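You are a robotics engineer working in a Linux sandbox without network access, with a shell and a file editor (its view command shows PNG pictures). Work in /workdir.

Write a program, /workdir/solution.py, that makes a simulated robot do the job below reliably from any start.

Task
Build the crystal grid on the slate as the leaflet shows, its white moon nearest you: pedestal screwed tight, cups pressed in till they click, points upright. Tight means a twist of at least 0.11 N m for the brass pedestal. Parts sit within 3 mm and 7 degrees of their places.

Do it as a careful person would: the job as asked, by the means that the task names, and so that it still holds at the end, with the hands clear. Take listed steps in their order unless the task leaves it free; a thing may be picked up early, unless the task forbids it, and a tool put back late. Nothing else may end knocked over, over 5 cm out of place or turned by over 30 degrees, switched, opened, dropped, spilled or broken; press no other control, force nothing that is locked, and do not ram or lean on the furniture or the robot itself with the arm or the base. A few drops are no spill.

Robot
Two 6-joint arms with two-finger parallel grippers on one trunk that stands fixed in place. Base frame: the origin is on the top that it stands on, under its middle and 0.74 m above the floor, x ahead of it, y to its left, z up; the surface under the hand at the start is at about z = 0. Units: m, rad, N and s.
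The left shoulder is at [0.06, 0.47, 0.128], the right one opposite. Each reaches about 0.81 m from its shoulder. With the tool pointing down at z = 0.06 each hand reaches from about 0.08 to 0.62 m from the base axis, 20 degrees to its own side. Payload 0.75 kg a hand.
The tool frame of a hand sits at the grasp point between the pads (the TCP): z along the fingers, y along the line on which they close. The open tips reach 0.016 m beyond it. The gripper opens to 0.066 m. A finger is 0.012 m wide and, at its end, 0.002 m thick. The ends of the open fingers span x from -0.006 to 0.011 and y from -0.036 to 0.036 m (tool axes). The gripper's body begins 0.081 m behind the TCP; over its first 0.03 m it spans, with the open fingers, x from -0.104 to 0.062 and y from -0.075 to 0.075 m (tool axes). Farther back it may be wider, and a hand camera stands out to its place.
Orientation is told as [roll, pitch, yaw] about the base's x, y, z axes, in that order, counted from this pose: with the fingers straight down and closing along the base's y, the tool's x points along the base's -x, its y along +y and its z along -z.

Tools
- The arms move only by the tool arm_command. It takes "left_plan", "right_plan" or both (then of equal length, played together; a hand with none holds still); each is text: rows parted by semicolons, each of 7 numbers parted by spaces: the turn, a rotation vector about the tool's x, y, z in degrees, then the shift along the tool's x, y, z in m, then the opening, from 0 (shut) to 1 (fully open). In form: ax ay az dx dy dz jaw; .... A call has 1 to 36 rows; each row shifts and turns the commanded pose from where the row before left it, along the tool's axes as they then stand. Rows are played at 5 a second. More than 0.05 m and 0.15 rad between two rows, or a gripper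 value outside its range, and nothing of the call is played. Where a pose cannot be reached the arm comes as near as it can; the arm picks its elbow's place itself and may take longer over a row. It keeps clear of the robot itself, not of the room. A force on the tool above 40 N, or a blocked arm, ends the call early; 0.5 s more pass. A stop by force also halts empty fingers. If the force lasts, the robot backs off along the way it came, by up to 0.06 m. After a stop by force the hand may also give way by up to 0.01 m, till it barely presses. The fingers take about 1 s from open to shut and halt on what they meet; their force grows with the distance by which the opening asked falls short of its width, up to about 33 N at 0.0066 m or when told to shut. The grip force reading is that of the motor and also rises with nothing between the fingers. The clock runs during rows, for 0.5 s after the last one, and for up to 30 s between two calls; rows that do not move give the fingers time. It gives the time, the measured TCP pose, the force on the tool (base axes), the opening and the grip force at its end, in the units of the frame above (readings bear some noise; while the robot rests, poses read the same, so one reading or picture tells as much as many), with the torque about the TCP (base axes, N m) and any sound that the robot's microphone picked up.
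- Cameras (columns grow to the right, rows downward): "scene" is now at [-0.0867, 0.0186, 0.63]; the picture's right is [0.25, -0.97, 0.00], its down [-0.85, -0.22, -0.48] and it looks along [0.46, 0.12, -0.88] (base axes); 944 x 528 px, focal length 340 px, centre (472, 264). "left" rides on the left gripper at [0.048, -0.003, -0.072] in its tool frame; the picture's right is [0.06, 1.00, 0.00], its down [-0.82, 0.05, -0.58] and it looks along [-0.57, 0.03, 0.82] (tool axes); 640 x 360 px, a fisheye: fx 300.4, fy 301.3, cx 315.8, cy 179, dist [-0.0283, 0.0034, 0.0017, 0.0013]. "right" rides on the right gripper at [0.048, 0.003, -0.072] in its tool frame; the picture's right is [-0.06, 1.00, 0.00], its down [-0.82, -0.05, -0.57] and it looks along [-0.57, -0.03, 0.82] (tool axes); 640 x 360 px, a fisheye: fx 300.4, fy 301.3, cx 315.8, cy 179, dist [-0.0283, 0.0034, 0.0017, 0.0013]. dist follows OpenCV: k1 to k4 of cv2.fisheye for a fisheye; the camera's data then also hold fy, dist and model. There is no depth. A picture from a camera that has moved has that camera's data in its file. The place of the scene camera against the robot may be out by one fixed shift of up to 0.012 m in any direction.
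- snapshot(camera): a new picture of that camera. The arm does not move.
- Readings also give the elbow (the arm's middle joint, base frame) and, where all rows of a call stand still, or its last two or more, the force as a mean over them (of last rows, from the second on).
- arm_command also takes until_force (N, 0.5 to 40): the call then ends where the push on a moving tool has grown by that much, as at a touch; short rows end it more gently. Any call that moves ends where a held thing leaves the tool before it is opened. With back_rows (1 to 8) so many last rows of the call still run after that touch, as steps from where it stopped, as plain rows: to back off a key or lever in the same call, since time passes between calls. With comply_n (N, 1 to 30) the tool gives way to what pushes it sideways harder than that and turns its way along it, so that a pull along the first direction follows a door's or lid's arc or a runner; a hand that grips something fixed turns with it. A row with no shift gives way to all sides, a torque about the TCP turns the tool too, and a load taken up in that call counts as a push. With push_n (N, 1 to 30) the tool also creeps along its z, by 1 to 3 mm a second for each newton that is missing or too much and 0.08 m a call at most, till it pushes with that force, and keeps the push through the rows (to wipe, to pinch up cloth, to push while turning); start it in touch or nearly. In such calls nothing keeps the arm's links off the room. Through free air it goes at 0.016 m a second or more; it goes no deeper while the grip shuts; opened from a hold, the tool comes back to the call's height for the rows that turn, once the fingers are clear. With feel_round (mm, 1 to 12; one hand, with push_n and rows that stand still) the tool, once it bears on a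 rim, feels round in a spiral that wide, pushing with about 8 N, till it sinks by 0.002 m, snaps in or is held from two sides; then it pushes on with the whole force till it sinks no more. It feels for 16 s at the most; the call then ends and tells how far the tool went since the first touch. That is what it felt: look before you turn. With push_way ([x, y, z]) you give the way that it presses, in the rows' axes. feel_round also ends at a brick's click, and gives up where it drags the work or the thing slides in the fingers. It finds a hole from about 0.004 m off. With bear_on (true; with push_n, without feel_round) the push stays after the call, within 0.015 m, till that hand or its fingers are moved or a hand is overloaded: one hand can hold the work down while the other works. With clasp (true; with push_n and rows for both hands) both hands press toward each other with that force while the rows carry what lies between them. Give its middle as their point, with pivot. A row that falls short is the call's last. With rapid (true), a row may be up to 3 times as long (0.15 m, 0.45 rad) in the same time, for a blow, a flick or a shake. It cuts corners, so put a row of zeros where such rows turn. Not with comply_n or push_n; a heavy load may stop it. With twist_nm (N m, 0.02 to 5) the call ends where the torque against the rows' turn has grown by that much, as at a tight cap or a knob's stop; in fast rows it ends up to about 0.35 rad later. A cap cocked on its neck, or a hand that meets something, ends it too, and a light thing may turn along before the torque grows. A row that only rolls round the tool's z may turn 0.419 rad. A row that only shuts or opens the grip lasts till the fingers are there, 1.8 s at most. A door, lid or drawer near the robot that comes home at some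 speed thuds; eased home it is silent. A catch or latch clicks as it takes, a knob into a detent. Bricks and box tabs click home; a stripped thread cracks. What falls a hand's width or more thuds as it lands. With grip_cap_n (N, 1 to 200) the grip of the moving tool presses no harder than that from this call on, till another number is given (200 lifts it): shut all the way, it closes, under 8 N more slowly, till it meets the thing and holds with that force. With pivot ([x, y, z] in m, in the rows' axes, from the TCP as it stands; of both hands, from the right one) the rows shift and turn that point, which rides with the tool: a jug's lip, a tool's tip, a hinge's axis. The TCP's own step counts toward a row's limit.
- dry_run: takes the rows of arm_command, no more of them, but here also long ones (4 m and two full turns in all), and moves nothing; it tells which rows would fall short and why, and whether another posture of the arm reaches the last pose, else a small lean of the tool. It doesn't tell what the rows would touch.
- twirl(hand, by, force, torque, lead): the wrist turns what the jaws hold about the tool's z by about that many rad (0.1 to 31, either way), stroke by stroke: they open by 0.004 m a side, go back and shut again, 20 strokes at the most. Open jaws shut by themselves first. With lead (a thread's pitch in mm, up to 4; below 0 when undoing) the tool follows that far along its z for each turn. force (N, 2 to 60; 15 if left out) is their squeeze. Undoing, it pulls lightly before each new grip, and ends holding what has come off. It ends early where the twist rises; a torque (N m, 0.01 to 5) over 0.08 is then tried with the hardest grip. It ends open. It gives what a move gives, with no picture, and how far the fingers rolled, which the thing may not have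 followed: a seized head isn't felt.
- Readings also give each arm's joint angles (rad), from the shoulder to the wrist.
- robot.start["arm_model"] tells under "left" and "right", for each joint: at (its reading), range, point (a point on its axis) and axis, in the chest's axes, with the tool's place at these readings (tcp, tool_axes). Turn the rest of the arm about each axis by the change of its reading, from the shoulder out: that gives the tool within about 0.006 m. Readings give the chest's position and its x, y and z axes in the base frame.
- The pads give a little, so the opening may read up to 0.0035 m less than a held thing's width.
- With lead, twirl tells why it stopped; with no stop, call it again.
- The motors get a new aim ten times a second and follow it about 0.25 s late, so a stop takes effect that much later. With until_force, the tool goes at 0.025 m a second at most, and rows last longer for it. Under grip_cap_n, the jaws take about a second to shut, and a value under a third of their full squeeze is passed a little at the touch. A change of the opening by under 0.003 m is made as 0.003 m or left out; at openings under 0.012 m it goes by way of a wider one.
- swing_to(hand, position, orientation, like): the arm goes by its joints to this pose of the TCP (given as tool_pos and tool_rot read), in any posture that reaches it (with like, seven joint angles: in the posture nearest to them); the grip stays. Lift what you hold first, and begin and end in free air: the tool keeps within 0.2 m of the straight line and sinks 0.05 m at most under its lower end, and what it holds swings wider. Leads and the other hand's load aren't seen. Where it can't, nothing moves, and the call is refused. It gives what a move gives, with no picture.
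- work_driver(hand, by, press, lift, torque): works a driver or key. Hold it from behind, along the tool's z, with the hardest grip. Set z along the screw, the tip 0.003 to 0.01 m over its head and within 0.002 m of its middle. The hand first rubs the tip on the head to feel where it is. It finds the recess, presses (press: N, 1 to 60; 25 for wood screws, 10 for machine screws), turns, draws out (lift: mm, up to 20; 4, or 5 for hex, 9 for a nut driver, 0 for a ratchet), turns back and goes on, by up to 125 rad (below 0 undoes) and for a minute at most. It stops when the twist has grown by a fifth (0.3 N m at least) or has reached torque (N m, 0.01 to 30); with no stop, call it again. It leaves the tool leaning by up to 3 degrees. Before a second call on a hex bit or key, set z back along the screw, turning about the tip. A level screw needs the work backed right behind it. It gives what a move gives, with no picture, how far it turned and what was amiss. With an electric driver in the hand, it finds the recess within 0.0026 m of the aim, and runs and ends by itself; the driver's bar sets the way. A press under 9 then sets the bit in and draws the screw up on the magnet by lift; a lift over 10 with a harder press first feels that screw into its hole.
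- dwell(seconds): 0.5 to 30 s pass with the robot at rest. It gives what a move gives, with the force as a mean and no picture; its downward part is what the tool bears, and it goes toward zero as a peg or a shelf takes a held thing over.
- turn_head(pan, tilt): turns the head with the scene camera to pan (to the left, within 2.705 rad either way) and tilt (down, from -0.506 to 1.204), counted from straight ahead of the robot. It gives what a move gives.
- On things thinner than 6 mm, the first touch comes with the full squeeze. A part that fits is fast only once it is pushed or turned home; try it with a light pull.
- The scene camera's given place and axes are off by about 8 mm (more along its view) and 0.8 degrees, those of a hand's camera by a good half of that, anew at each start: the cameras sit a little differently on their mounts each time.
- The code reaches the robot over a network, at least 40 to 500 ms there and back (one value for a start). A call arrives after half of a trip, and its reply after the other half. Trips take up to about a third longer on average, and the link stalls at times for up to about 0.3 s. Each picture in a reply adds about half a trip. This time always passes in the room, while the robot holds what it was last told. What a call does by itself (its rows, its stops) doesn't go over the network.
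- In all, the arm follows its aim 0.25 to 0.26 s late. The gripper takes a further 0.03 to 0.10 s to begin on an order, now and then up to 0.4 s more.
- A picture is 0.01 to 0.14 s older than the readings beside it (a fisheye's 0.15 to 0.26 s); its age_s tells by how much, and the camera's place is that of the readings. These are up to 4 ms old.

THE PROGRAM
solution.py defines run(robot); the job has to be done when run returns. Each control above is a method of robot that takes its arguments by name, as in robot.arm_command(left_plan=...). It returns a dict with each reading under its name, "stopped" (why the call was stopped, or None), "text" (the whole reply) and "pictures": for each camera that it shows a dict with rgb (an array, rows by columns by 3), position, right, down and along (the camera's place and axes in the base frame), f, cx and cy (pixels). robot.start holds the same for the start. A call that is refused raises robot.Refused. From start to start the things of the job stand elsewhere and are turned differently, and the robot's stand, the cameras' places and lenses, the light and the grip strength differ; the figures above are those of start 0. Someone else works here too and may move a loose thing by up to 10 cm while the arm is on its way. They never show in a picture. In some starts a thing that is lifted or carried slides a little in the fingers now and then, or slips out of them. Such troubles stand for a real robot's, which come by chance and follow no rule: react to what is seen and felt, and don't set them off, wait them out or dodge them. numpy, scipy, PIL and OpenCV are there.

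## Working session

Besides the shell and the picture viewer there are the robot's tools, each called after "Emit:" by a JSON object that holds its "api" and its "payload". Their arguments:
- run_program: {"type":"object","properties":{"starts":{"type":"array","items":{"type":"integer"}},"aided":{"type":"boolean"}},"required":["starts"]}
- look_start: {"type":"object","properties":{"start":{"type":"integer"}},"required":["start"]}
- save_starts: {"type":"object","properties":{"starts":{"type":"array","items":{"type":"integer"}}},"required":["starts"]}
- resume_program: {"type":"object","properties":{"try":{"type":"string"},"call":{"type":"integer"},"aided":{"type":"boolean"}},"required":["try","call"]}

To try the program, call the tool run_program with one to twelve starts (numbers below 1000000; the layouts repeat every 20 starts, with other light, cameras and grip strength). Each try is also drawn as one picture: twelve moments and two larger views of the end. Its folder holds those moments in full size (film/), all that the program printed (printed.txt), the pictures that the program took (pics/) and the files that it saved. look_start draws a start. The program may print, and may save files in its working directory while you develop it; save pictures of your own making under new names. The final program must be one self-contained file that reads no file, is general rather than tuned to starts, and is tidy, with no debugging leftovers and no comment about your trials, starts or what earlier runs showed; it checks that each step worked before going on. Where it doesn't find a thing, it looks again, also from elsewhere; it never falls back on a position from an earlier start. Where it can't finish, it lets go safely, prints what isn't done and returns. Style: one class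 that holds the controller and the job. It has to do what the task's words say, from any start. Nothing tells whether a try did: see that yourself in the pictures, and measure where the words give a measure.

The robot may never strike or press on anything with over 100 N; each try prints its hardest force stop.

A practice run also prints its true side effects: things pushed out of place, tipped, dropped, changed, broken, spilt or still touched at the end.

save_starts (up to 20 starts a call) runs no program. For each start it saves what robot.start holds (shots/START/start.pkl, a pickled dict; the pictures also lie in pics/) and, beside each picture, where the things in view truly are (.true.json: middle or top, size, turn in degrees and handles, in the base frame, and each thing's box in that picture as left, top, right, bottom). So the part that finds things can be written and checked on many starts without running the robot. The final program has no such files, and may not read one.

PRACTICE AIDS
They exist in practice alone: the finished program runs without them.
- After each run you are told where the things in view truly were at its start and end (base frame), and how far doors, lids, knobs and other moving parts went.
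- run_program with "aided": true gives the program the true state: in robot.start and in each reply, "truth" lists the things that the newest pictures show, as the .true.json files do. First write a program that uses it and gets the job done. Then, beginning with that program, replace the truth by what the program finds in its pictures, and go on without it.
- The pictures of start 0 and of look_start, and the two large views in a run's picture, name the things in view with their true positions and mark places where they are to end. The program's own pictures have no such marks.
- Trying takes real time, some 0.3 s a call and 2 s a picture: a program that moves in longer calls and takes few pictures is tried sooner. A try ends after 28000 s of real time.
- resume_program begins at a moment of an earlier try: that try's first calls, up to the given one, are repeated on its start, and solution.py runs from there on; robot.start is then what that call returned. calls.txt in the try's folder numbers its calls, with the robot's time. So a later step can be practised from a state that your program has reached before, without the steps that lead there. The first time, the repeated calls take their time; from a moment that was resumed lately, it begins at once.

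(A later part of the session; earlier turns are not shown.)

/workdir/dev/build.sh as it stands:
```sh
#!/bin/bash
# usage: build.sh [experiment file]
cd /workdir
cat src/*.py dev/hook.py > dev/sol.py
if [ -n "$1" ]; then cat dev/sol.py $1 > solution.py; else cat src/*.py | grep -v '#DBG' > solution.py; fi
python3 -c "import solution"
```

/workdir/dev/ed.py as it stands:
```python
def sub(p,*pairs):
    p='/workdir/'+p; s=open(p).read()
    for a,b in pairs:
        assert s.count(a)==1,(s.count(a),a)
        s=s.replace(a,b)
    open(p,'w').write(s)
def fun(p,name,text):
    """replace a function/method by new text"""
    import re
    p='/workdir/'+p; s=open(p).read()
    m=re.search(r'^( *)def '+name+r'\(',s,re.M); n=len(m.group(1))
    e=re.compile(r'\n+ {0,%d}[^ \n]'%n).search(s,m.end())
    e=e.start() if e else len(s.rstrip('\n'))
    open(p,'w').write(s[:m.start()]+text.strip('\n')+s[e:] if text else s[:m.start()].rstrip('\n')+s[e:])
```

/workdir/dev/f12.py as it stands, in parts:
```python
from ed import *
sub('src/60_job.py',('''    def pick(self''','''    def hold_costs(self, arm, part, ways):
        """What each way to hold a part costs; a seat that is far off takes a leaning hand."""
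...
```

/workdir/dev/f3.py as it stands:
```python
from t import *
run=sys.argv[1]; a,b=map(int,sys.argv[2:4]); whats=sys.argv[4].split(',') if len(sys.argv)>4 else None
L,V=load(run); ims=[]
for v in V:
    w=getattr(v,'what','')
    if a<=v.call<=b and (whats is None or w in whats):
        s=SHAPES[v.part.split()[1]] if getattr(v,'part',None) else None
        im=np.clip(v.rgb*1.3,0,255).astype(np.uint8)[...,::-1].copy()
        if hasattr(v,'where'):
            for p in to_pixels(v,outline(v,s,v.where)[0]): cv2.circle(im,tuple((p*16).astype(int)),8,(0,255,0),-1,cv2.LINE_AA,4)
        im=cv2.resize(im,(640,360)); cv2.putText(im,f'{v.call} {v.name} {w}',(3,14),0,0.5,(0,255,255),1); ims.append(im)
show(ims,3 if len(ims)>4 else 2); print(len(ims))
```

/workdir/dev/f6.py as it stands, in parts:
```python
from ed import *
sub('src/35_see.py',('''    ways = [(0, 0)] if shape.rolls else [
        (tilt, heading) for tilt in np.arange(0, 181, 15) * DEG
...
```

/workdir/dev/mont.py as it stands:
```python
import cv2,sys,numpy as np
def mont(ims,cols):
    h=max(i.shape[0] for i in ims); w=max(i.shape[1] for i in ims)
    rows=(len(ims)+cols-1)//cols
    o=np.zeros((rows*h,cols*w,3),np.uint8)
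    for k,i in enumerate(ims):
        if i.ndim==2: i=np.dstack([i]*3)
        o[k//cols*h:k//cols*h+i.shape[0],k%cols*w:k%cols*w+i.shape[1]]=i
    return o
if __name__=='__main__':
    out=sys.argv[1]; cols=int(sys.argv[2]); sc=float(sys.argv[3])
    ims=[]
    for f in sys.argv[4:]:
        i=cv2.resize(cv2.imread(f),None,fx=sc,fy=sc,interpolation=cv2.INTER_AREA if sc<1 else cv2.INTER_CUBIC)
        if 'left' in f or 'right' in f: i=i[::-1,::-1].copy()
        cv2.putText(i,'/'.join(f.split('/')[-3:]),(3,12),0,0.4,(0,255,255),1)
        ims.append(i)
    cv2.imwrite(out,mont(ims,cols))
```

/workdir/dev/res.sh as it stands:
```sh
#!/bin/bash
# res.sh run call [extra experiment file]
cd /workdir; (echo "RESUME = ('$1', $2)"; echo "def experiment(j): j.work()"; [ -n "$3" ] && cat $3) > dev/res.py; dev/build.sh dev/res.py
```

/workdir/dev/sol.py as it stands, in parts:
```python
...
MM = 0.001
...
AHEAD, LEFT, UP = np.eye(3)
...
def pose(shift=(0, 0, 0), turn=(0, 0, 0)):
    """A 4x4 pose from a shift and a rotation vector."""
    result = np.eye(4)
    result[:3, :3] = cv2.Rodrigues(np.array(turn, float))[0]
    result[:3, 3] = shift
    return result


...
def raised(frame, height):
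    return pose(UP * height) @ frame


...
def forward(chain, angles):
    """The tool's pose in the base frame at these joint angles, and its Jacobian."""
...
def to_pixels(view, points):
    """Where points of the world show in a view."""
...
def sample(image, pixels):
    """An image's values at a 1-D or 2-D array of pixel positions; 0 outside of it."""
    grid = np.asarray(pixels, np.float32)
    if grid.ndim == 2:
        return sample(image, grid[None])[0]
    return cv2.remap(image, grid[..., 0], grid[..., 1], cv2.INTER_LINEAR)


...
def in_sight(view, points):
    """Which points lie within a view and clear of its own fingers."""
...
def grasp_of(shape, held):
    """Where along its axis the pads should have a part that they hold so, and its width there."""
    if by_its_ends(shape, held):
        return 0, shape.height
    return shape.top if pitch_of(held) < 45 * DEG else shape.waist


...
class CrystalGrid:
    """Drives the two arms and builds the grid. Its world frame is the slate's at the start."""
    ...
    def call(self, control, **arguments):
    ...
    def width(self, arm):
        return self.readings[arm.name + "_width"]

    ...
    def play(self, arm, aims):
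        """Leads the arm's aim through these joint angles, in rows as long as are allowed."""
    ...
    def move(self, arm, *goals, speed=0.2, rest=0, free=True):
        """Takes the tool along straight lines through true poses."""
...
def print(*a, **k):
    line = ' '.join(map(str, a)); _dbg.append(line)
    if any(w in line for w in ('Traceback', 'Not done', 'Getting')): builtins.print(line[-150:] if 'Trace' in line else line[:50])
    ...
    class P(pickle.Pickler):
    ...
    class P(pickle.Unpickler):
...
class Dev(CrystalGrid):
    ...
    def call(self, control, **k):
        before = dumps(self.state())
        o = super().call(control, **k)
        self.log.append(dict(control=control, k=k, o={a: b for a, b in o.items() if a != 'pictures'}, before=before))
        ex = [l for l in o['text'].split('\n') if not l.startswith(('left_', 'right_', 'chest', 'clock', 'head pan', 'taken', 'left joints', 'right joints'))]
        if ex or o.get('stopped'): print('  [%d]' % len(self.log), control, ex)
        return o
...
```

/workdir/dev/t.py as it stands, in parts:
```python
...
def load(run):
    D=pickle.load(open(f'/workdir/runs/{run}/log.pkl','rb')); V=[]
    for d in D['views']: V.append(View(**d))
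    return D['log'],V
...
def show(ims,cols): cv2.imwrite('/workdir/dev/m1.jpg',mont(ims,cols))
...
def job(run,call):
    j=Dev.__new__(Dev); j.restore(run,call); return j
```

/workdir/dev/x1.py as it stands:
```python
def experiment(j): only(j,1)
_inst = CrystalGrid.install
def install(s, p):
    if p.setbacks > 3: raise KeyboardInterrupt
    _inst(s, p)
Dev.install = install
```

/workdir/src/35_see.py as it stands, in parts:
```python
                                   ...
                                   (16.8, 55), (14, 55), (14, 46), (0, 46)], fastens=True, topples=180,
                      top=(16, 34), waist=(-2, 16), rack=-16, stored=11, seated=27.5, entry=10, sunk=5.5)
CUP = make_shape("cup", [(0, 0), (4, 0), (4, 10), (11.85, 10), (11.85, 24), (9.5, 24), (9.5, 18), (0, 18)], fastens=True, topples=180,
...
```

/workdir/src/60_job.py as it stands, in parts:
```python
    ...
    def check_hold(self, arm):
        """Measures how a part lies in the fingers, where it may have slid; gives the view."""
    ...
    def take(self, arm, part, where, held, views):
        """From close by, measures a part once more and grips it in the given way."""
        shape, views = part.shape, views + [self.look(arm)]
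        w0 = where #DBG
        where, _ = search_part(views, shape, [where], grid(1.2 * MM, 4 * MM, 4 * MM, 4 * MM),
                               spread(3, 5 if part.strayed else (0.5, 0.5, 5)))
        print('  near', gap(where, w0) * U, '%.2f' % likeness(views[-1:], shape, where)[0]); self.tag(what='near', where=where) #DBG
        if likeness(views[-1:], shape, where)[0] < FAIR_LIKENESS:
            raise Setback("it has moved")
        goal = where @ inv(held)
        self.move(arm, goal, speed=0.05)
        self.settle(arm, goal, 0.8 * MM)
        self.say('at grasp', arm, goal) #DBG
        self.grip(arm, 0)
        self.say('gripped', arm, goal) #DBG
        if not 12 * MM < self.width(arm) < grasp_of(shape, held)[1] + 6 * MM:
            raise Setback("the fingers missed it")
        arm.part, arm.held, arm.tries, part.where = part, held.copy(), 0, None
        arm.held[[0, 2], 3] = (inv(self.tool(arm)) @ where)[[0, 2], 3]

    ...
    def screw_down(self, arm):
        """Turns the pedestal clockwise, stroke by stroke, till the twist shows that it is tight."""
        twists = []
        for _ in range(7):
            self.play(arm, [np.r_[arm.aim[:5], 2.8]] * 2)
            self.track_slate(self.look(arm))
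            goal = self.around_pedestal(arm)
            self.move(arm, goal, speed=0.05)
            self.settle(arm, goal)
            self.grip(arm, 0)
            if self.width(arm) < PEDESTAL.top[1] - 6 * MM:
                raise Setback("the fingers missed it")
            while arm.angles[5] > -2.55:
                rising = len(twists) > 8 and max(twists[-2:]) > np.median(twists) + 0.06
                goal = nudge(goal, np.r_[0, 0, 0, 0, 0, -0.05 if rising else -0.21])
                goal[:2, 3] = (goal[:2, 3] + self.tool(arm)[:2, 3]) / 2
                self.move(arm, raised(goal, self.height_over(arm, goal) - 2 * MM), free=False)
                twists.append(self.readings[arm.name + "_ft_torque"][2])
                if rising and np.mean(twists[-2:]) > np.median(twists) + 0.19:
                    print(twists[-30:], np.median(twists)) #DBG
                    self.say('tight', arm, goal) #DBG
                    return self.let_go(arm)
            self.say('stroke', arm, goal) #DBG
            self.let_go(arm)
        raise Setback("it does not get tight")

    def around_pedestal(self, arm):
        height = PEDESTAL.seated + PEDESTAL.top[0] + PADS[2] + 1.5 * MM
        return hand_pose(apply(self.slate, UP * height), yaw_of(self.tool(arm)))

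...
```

View /workdir/dev/m1.jpg

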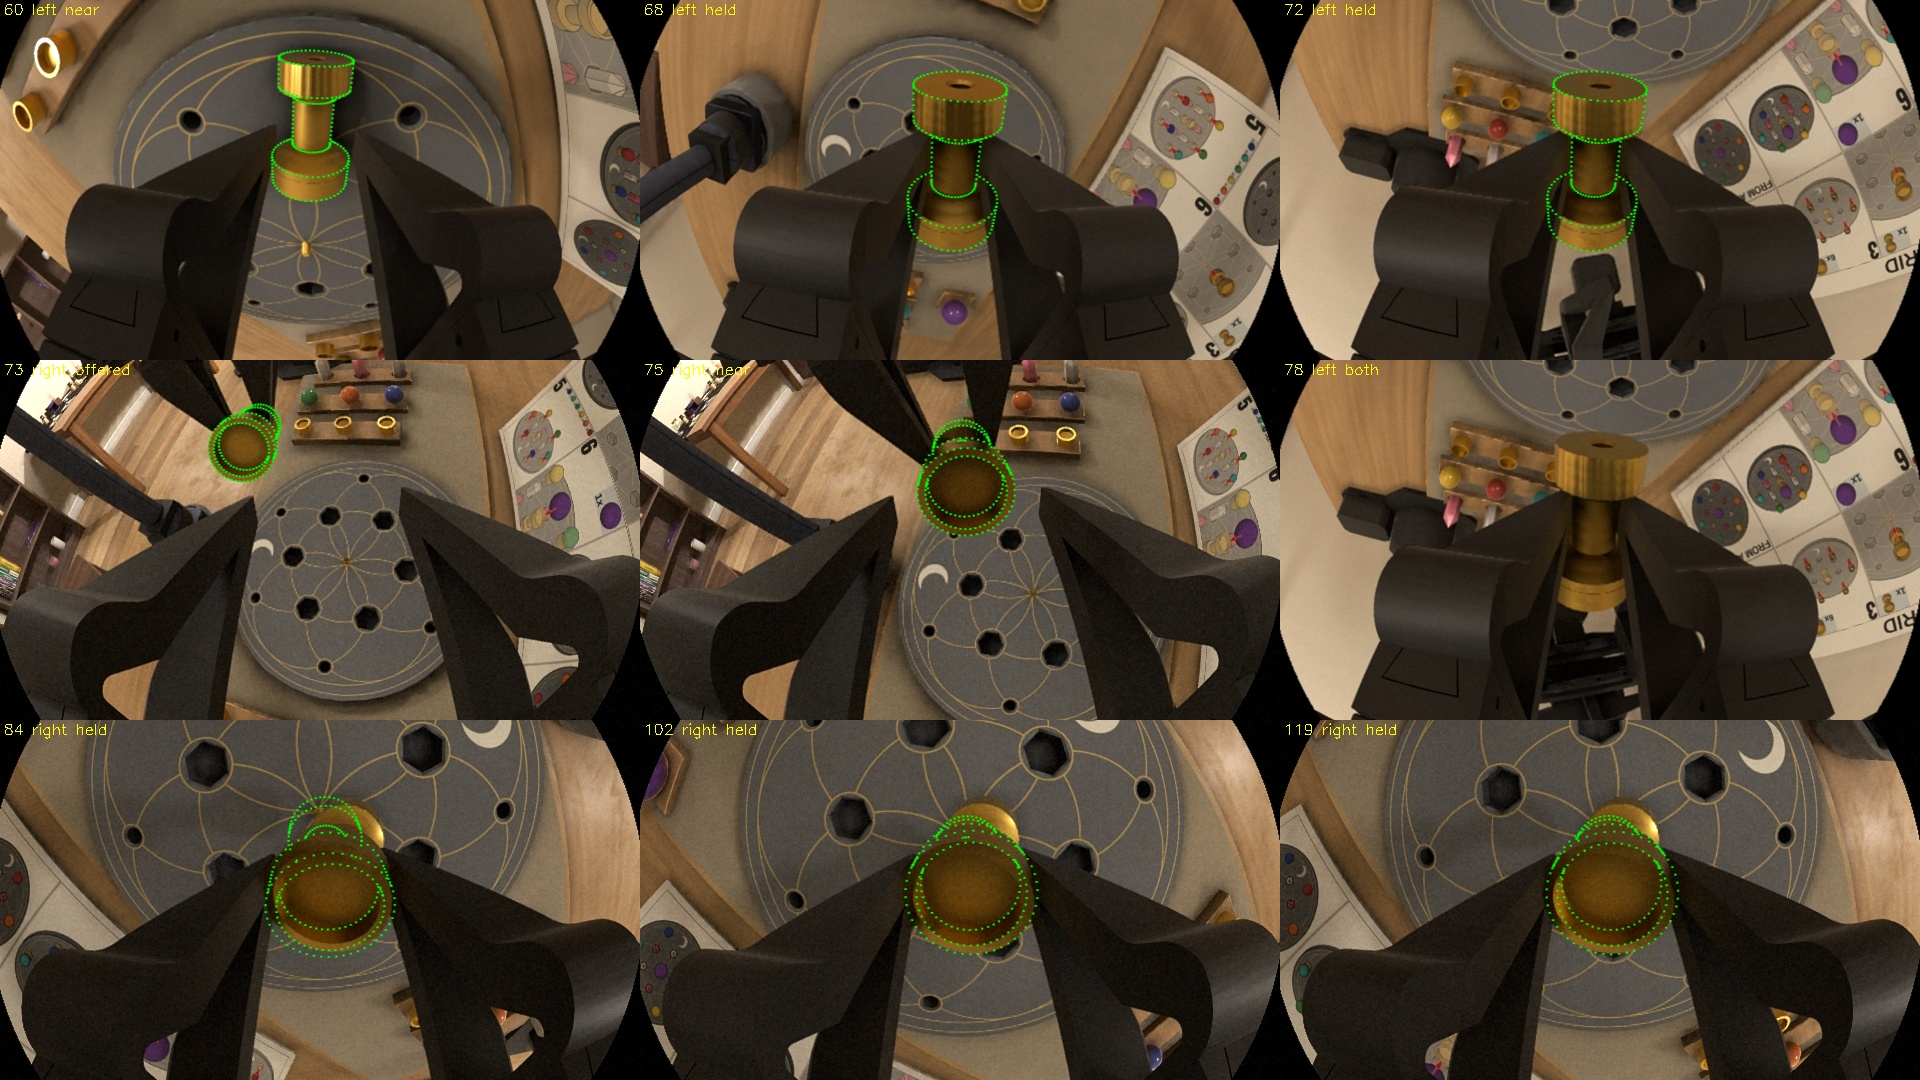

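```bash
cd /workdir; cat runs/024_*/dbg.txt runs/014_*/dbg.txt | awk '/^== /{n=$3} / gripped /{print n, $(NF-1)}' | sort | uniq -c | awk '{a[$2]=a[$2]" "$3"x"$1} END{for(k in a) print k, a[k]}'; awk '/^== white point 5[45]/{f=1} f' runs/024_start7/dbg.txt | grep -v "choose\|sweep\|stops so" | head -42 | cut -c1-170
```

```text
0.323  0.0x2 31.2x3 31.3x3 31.4x2 31.5x1 41.6x1 42.0x1 42.1x2 42.2x2 42.3x1 42.4x1 42.5x2 42.8x1
0.178  22.0x1 22.1x10 22.2x5 22.3x5 22.4x1
0.238  22.1x1 22.2x2 22.3x2 22.4x13 22.5x2 22.7x1
ball  27.8x1 28.1x22 28.2x11 28.3x12
0.248  18.7x3 18.8x6 18.9x10 19.0x1 19.1x2
pedestal  14.8x2 14.9x1 15.0x2 23.8x1 29.4x1 31.2x2 31.3x2 31.4x5 31.6x1 31.7x1 32.0x2 32.6x1 35.1x1 35.4x1
0.108  27.6x2 27.7x1 27.8x2 27.9x1 28.1x8 28.2x1 36.4x1
amethyst  42.2x1 42.3x1 42.4x2 42.5x2 42.6x4
0.118  18.7x3 18.8x6 18.9x10 19.0x1 19.1x2 21.8x9 21.9x4 22.0x5 22.1x3 22.3x1
cup  21.8x10 21.9x6 22.0x5 22.1x9 22.2x6 22.3x6 22.4x16 22.5x5 22.6x10
0.183  18.7x3 18.8x6 18.9x10 19.0x1 19.1x2
point  18.7x14 18.8x18 18.9x27 19.0x1 19.1x7 21.5x1 21.6x2 21.7x2 21.8x3 54.7x1 54.8x2
0.244  26.9x1 27.0x1 27.2x1 27.3x2 27.6x1 27.7x2 27.8x1 28.0x3 28.1x7 28.2x2 28.4x1
0.176  27.2x2 27.3x1 27.4x1 27.7x2 27.8x4 28.1x4 28.4x1
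== white point 540
  far  [ 0.1 -2.6  0.  -0.  -0.2  8.5] 0.63 0.30
  grip pitch 18 cost 0.45 
  near [-0.3  0.   0.7 -0.1 -0.2 -0.2] 0.70
 545   882s at grasp [-0.2 -0.   1.5 -0.3  0.1 -0.3] F [1.1, -0.3, 1.8] 0.1 w 37.8 0.0
 546   883s gripped [-0.3  0.2  1.  -0.3  0.1 -0.3] F [-0.5, -0.9, 3.6] 0.0 w 18.8 33.2
DROP white point 0.33 547
The white point: it slipped out of the left hand.
== white point 549
  slate [-0.  -0.8  0.4  0.   0.  -0. ] 1316
  spot white point [-98.  220.   13.5] 56 0.28
== white point 554
  STUDY white point [-97.1 227.9  -7.1] tilt 90 0.77 0.82
  grip pitch 90 cost 6.05 ENDS
  near [ 0.   0.1  0.9 -0.1 -0.4 -0.1] 0.77
 563   938s at grasp [-0.1 -0.2  0.8 -0.1  0.3 -0.2] F [-0.2, -0.4, 1.5] 0.01 w 66.0 0.0
 564   939s gripped [ 0.5  0.4  0.3  0.  -0.1  0.1] F [1.0, -0.9, 5.6] 0.01 w 54.8 32.9
  [566] arm_command ['stopped in row 12 (left hand): the held thing left the tool; the commanded pose is now the measured one']
The white point: it slipped out of the left hand.
== white point 566
  slate [-0.  -0.9  0.4  0.  -0.  -0. ] 1307
  spot white point [ 14.  220.   13.5] 56 0.74
== white point 571
  STUDY white point [ 14.5 225.1  -4.9] tilt 88 0.80 0.95
  grip pitch 90 cost 6.16 ENDS
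  near [ 0.1 -0.   0.1  0.2 -2.2  0.6] 0.79
 582   987s at grasp [-0.   0.5 -0.1  0.2  0.1 -0.1] F [2.7, -1.4, -0.8] -0.04 w 66.0 0.0
 583   989s gripped [-0.3  0.4 -0.1  0.2  0.2 -0.2] F [1.8, -1.2, 0.7] -0.01 w 54.8 32.8
  [586] arm_command ['stopped in row 5 (left hand): the held thing left the tool; the commanded pose is now the measured one']
The white point: stopped in row 5 (left hand): the held thing left the tool; the commanded pose is now the measured one.
== white point 586
The white point: it slipped out of the left hand.
== white point 587
  slate [-0.  -0.9  0.4  0.  -0.  -0. ] 1308
  spot white point [104.  272.   13.5] 56 0.96
== white point 592
  STUDY white point [116.7 280.2  -6. ] tilt 90 0.74 0.91
  grip pitch 96 cost 2.20 
  near [ 0.1 -0.2 -0.3  1.1  0.   0.1] 0.73
 604  1038s at grasp [-0.1  0.5 -0.3  0.   0.2  0.1] F [0.8, 0.4, 0.4] -0.05 w 32.0 0.0
 605  1039s gripped [-0.2 -0.2 -0.3  0.   0.   0.1] F [2.5, 0.1, 0.8] -0.06 w 21.6 33.2
  held [16.2  0.  -9.6] -> [-0.   0.2  0.1 -0.1  0.3  0.1] 0.62 | [-0.2  0.2  0.3 -0.1  0.   0.1] 0.62 w 21.6 
```

```bash
cd /workdir/dev; cat > e.py <<'E'
from ed import *
sub('src/35_see.py',('waist=(-2, 16)','waist=(-21, 28)'))
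sub('src/60_job.py',('''        if not 12 * MM < self.width(arm) < grasp_of(shape, held)[1] + 6 * MM:
''','''        width = grasp_of(shape, held)[1]
        if not width - 5 * MM < self.width(arm) < max(width, 2 * shape.radius) + 0.5 * MM:
'''),
('''        twists = []
        for _ in range(7):
            self.play(arm, [np.r_[arm.aim[:5], 2.8]] * 2)
''','''        twists, backward = [], np.sign(forward(arm.chain, arm.angles)[1][5, 5])
        self.move(arm, raised(self.around_pedestal(arm), 3 * MM), speed=0.05)
        for _ in range(7):
            self.play(arm, [np.r_[arm.aim[:5], 2.8 * backward]] * 2)
'''),('while arm.angles[5] > -2.55:','while arm.angles[5] * backward > -2.55:'))
E
python3 e.py; cat > x3.py <<'E'
exec(open('/workdir/dev/x1.py').read())
_sd = CrystalGrid.set_down
def set_down(s, arm):
    for k in range(4):
        s.check_hold(arm); s.call('dwell', seconds=1.5); print(s.width(arm))
    _sd(s, arm)
Dev.set_down = set_down
E
cat x1.py > x3b.py; tail -n +2 x3.py >> x3b.py; ./res.sh 024_start7 554 dev/x3b.py
```

```text
(no output)
```

Emit:
{"api": "resume_program", "payload": {"try": "024_start7", "call": 554, "aided": true}}

```text
start 7: the program ran to its end; ended at 1096 s after 69 calls; force stops 0; side effects: none; picture: runs/025_start7/film.png
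truly, at the start (base frame, m): amethyst ball middle [0.323, -0.23, 0.036], turned 90.0 degrees; red stone ball middle [0.176, -0.265, 0.03], turned 90.0 degrees; milky quartz point middle [0.118, 0.34, 0.039], turned 98.0 degrees; orange stone ball middle [0.176, 0.265, 0.03], turned 90.0 degrees; pink calcite point middle [0.183, 0.34, 0.039], turned 115.0 degrees; yellow stone ball middle [0.108, -0.265, 0.03], turned 90.0 degrees; milky quartz point middle [0.248, 0.34, 0.039], turned 132.0 degrees; green stone ball middle [0.108, 0.265, 0.03], turned 90.0 degrees; pink calcite point middle [0.118, -0.34, 0.039], turned 149.0 degrees; teal stone ball middle [0.244, -0.265, 0.03], turned 90.0 degrees; milky quartz point middle [0.183, -0.34, 0.039], turned 166.0 degrees; blue stone ball middle [0.244, 0.265, 0.03], turned 90.0 degrees; pink calcite point middle [0.248, -0.34, 0.039], turned -177.0 degrees; brass pedestal middle [0.323, 0.23, 0.037], turned 90.0 degrees; brass cup middle [0.118, 0.195, 0.025], turned 90.0 degrees; brass cup middle [0.178, 0.195, 0.025], turned 90.0 degrees
truly, at the end (base frame, m): amethyst ball middle [0.323, -0.23, 0.036], turned 90.0 degrees; red stone ball middle [0.176, -0.265, 0.03], turned 90.0 degrees; milky quartz point middle [0.156, -0.001, 0.042], turned -90.0 degrees; orange stone ball middle [0.176, 0.265, 0.03], turned 90.0 degrees; pink calcite point middle [0.187, 0.053, 0.042], turned 30.0 degrees; yellow stone ball middle [0.108, -0.265, 0.03], turned 90.0 degrees; milky quartz point middle [0.249, 0.052, 0.042], turned 90.0 degrees; green stone ball middle [0.108, 0.265, 0.03], turned 90.0 degrees; pink calcite point middle [0.118, -0.34, 0.039], turned 149.0 degrees; teal stone ball middle [0.244, -0.265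, 0.03], turned 90.0 degrees; milky quartz point middle [0.183, -0.34, 0.039], turned 166.0 degrees; blue stone ball middle [0.244, 0.265, 0.03], turned 90.0 degrees; pink calcite point middle [0.28, -0.001, 0.042], turned -90.0 degrees; brass pedestal middle [0.218, -0.001, 0.053], turned 62.0 degrees; brass cup middle [0.125, 0.053, 0.028], turned 90.0 degrees; brass cup middle [0.218, 0.107, 0.028], turned 158.0 degrees
```

```bash
cd /workdir/dev; grep -v "choose\|sweep" ../runs/025_start7/dbg.txt | cut -c1-160 | head -40; python3 f3.py 025_start7 554 575 held,near,study
```

```text
== white point 554
  STUDY white point [-97.  228.2  -6.3] tilt 90 0.78 0.83
  grip pitch 90 cost 6.05 ENDS
  near [-0.  -0.   0.1  0.1 -0.5  0.1] 0.80
 564   944s at grasp [ 0.2  0.5 -0.8  0.  -0.1 -0.1] F [0.1, -3.0, 1.3] -0.07 w 66.0 0.1
 565   946s gripped [-0.3  0.7 -1.   0.1  0.  -0. ] F [0.8, -0.9, 3.4] -0.05 w 54.8 32.7
  held [-0.8  0.  -7. ] -> [-0.1  0.4 -0.1 -0.1  0.1 -0. ] 0.58 | [ -0.1   0.4  -0.   -0.1 -60.    0. ] 0.59 w 54.8 
0.0548
  held [-0.8  0.4 -6.9] -> [ 0.   0.1 -0.1 -0.1 -0.2  0. ] 0.59 | [ -0.    0.   -0.   -0.1 -60.1   0.1] 0.59 w 54.8 
0.0548
  held [-0.8  0.4 -6.8] -> [-0.   0.  -0.  -0.1 -0.5  0. ] 0.59 | [-0.   0.  -0.  -0.1 -0.5  0. ] 0.59 w 54.8 
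0.0548
  held [-0.7  0.4 -6.8] -> [-0.  0. -0. -0. -0. -0.] 0.58 | [-0.  0. -0. -0. -0. -0.] 0.58 w 54.8 
0.0548
  [575] arm_command ['stopped in row 12 (left hand): the held thing left the tool; the commanded pose is now the measured one']
The white point: it slipped out of the left hand.
== white point 575
  slate [-0.  -0.8  0.4  0.  -0.  -0. ] 1312
  spot white point [ 32.  218.   13.5] 56 0.51
== white point 580
  STUDY white point [ 35.8 226.6  -6.1] tilt 89 0.77 0.83
  grip pitch 96 cost 2.37 
  near [ 0.  -0.3 -0.5 -0.5  0.8 -0.1] 0.73
 589  1016s at grasp [ 0.4 -0.7  1.1 -0.2 -0.1  0.3] F [0.5, -1.4, 2.1] 0.07 w 32.0 0.1
 590  1017s gripped [ 0.3 -0.3  0.6 -0.1  0.   0.3] F [0.0, -1.2, 4.3] 0.06 w 21.6 33.3
  held [-19.7   0.  -10.5] -> [-0.5  0.1  1.3  0.1 -2.8  0. ] 0.37 | [-0.5  0.1  1.4  0.  -2.8  0. ] 0.37 w 21.5 
  handover cost 0.12 pitch 99 0 [ 1.  -0.   0.2]
  meeting 35 9.5 [ 0.9  0.1  2.  -1.7 -0.9 -1.9] [ 1.2 -0.1  1.7 -0.1  1.  -2.6]
  held [-19.2   0.1 -11.9] -> [-0.   0.   0.4  0.   0.8  0.1] 0.31 | [ 0.   0.   0.6  0.  -0.5  0. ] 0.31 w 21.5 
  offered [-0.4 -0.   0.   1.1 -2.1  5.6] 0.46
  near [ 0.5 -0.3  0.  -1.1 -2.3  0.8] 0.60
 604  1053s at grasp [-0.9 -0.6  0.7 -0.1  0.1  0. ] F [-1.2, -4.4, -1.5] 0.02 w 31.6 0.1
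 605  1054s gripped [-0.5 -0.6  0.6 -0.3 -0.   0. ] F [-1.3, -5.6, -0.2] 0.08 w 18.8 33.2
  held [ -1.9   0.  -12.9] -> [ 0.5  0.3 -0.7 -0.  -0.2 -0.1] 0.52 | [ 0.5  0.3 -0.7 -0.  -0.2 -0.1] 0.52 w 18.8 
  slate [ 0.1 -0.8 -0.1 -0.1  0.  -0.1] 2281
 613  1081s lined up [-0.1 -0.3 13.3  0.1 -0.3  0.2] F [-0.4, 0.6, 1.0] 0.06 w 18.8 33.1
 614  1082s sink [-0.1  0.7  9.6  0.3 -0.2  0.2] F [0.7, 0.3, 2.2] 0.06 w 18.8 33.2
 615  1083s sink [-0.1  0.6  9.4  0.2 -0.2  0.1] F [-0.8, -0.7, 8.7] 0.08 w 18.8 33.4
 616  1086s rock [-0.4 -0.4  4.7  0.   0.  -0.4] F [-1.0, -4.4, -0.7] -0.05 w 18.8 32.9
 617  1087s sink [-0.4 -0.3  0.7  0.2  0.  -0.1] F [0.3, -3.4, 4.4] -0.05 w 18.8 33.0
6
```

View /workdir/dev/m1.jpg

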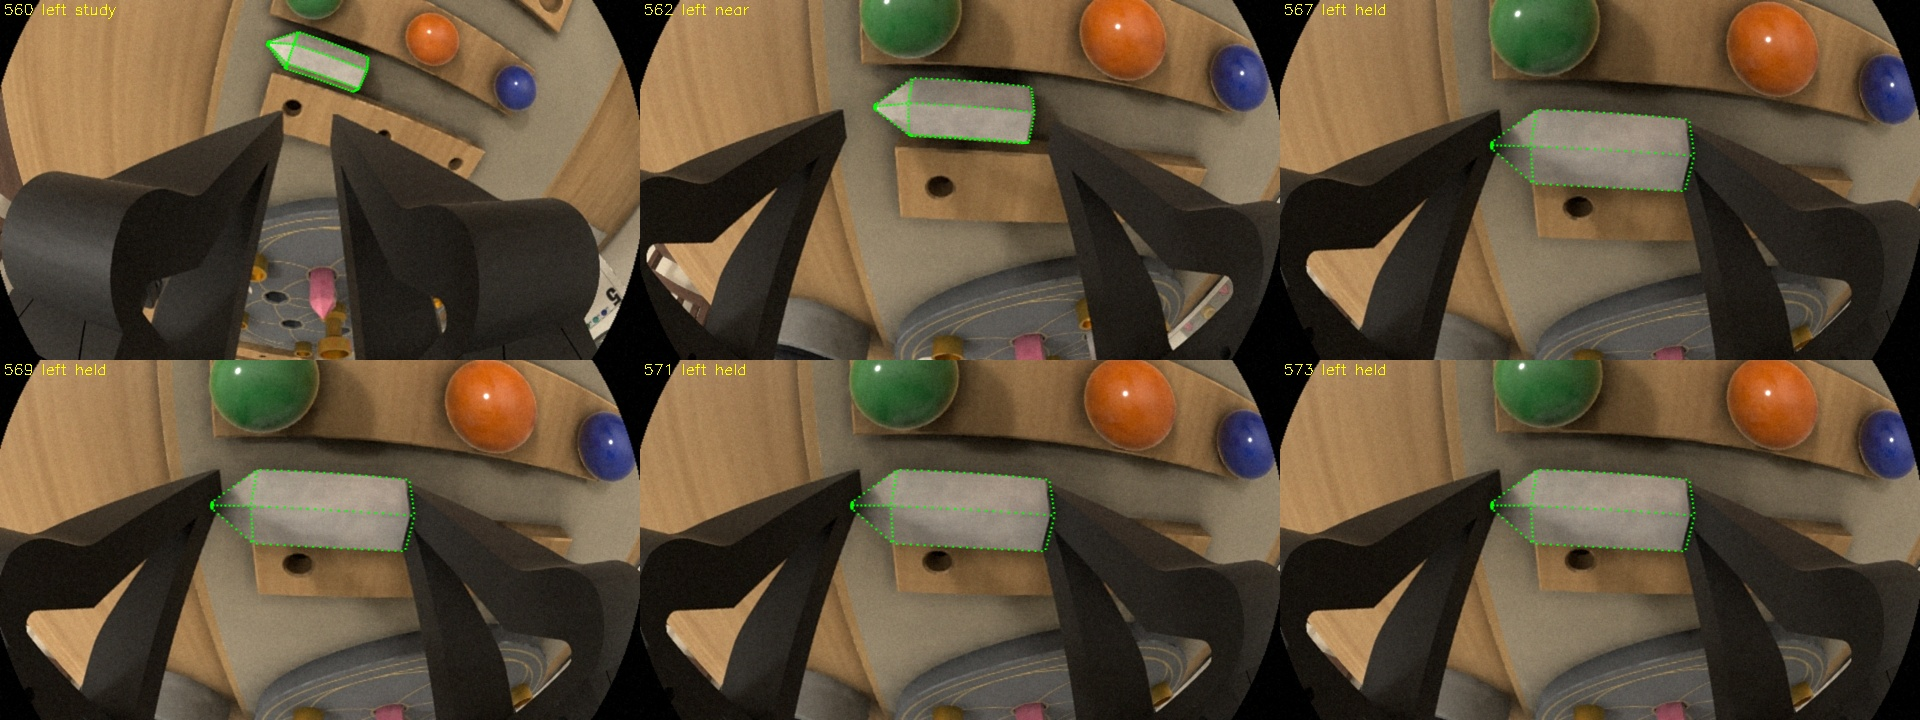

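```bash
cd /workdir/dev; cat > f22.py <<'E'
from t import *
run='024_start7'
L,V=load(run); j=job(run,100); P=j.leaflet; c=P.mean(axis=0); print(c)
n=pose(turn=LEFT*0.45)[:3,:3]; up=n[:,2]
best=[]
for v in V:
    if v.bend is None: continue
    pts=c+np.array([[0,y,0]+up*h for y in (-.15,0,.15) for h in (-.12,0,.08)])
    best.append((in_sight(v,pts).sum()-norm(v.pose[:3,3]-c),v))
best.sort(key=lambda x:-x[0]); ims=[]
for s,v in best[:1]+[(0,V[0])]:
    G=c+np.linspace(.25,-.25,1000)[None,:,None]*LEFT+np.linspace(.17,-.17,680)[:,None,None]*up
    ims.append(np.clip(sample(v.rgb,to_pixels(v,G))*1.3,0,255).astype(np.uint8)[...,::-1])
show(ims,2)
E
python3 f22.py
```

```text
[ 0.3 -0.   0.1]
```

View /workdir/dev/m1.jpg

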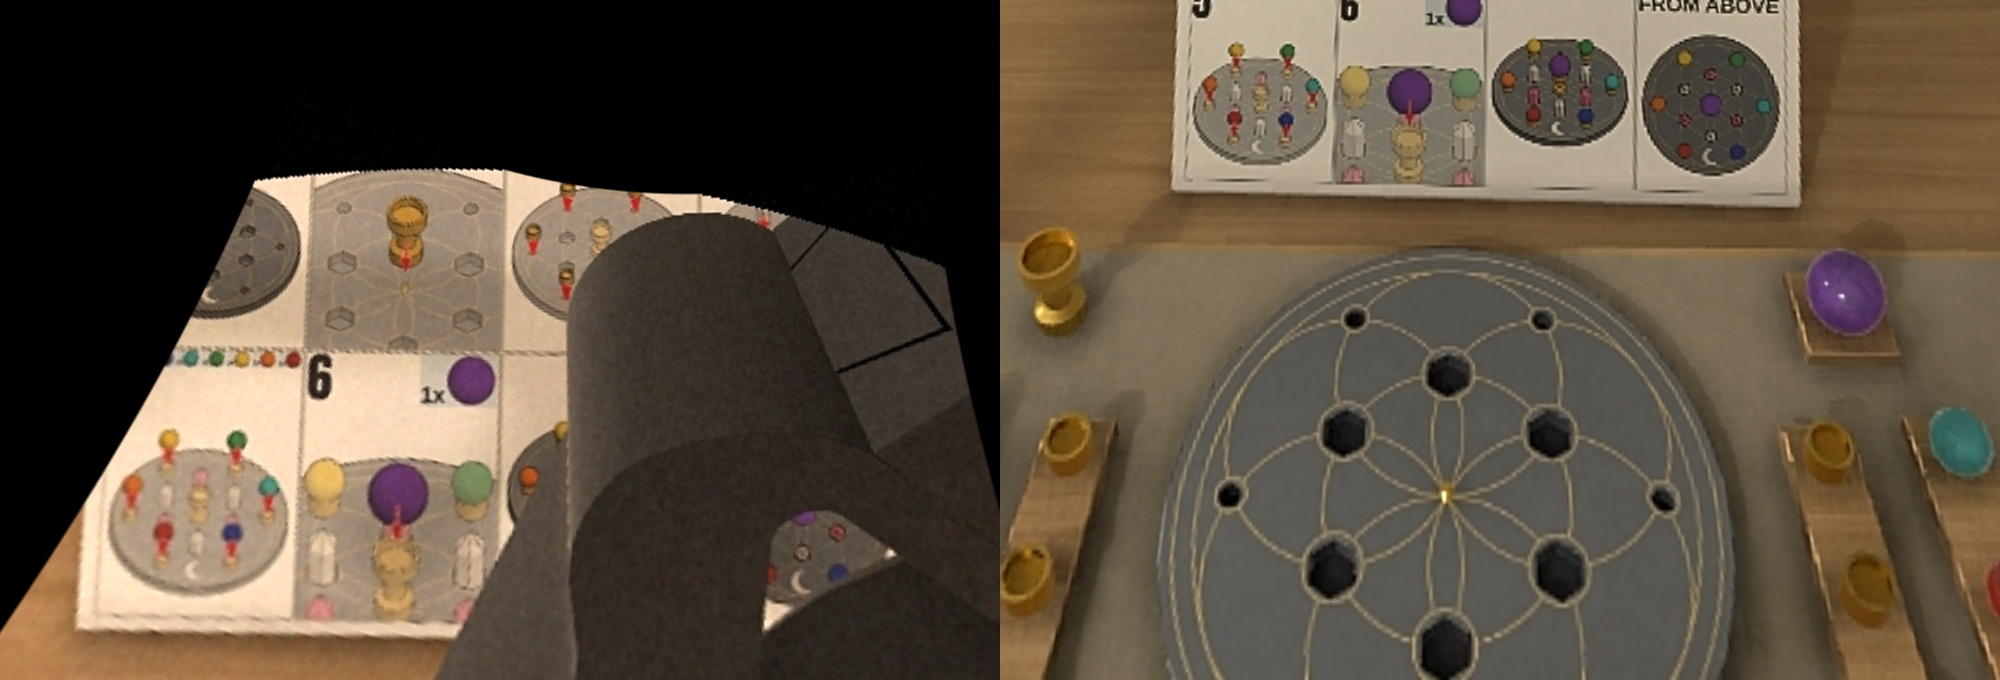

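```bash
cd /workdir; dev/build.sh; wc solution.py; awk 'length>110{print FILENAME":"NR": "$0}' solution.py; echo; awk 'length>100' solution.py | wc -l; python3 -m pyflakes solution.py 2>&1 | head; for w in $(grep -oE "^[A-Z_]+ =|def [a-z_]+" solution.py | sed 's/def //; s/ =//'); do n=$(grep -cw $w solution.py); [ $n -lt 2 ] && echo unused $w; done
```

```text
 1448  9006 73513 solution.py
solution.py:369:                            name=name, sides=sides, rolls=rolls, fastens=fastens, topples=topples, radius=radius * MM, height=height * MM,
solution.py:558: CUP = make_shape("cup", [(0, 0), (4, 0), (4, 10), (11.85, 10), (11.85, 24), (9.5, 24), (9.5, 18), (0, 18)], fastens=True, topples=180,
solution.py:909:             cost += 2 * sum(norm(gap(tools[index], tool) / np.repeat([0.1, 0.6], 3)) < 1 for tool in arm.blocked)
solution.py:933:         count = int(max(norm(gap(goal, self.tool(arm))[:3]) / 0.025, np.abs(end - arm.angles).max() / 0.1)) + 2
solution.py:976:             cv2.fillConvexPoly(view.tint, cv2.convexHull(np.round(to_pixels(view, points)).astype(np.int32)), 0)
solution.py:995:         lost = [part for part in self.parts if part.where is None and not any(part is other for other in carried)]
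solution.py:1040:                                            grid(1.2 * MM, 12 * MM, 12 * MM, 0), spread((3, 3, 0.3), (0.5, 0.5, 5)))
solution.py:1141:                     strain += 2 * norm(postures[1] - postures[2]) + self.chance.uniform(0, giver.part.setbacks)
solution.py:1194:         best = self.choose(arm, [raised(tool, 3 * MM) for tool in tools], self.width(arm) + 14 * MM, extra=extra)
solution.py:1402:         return min((part for part in waiting if part.shape is waiting[0].shape), default=None, key=lambda part: (

61
python3.13: No module named pyflakes
unused __init__
unused run
```

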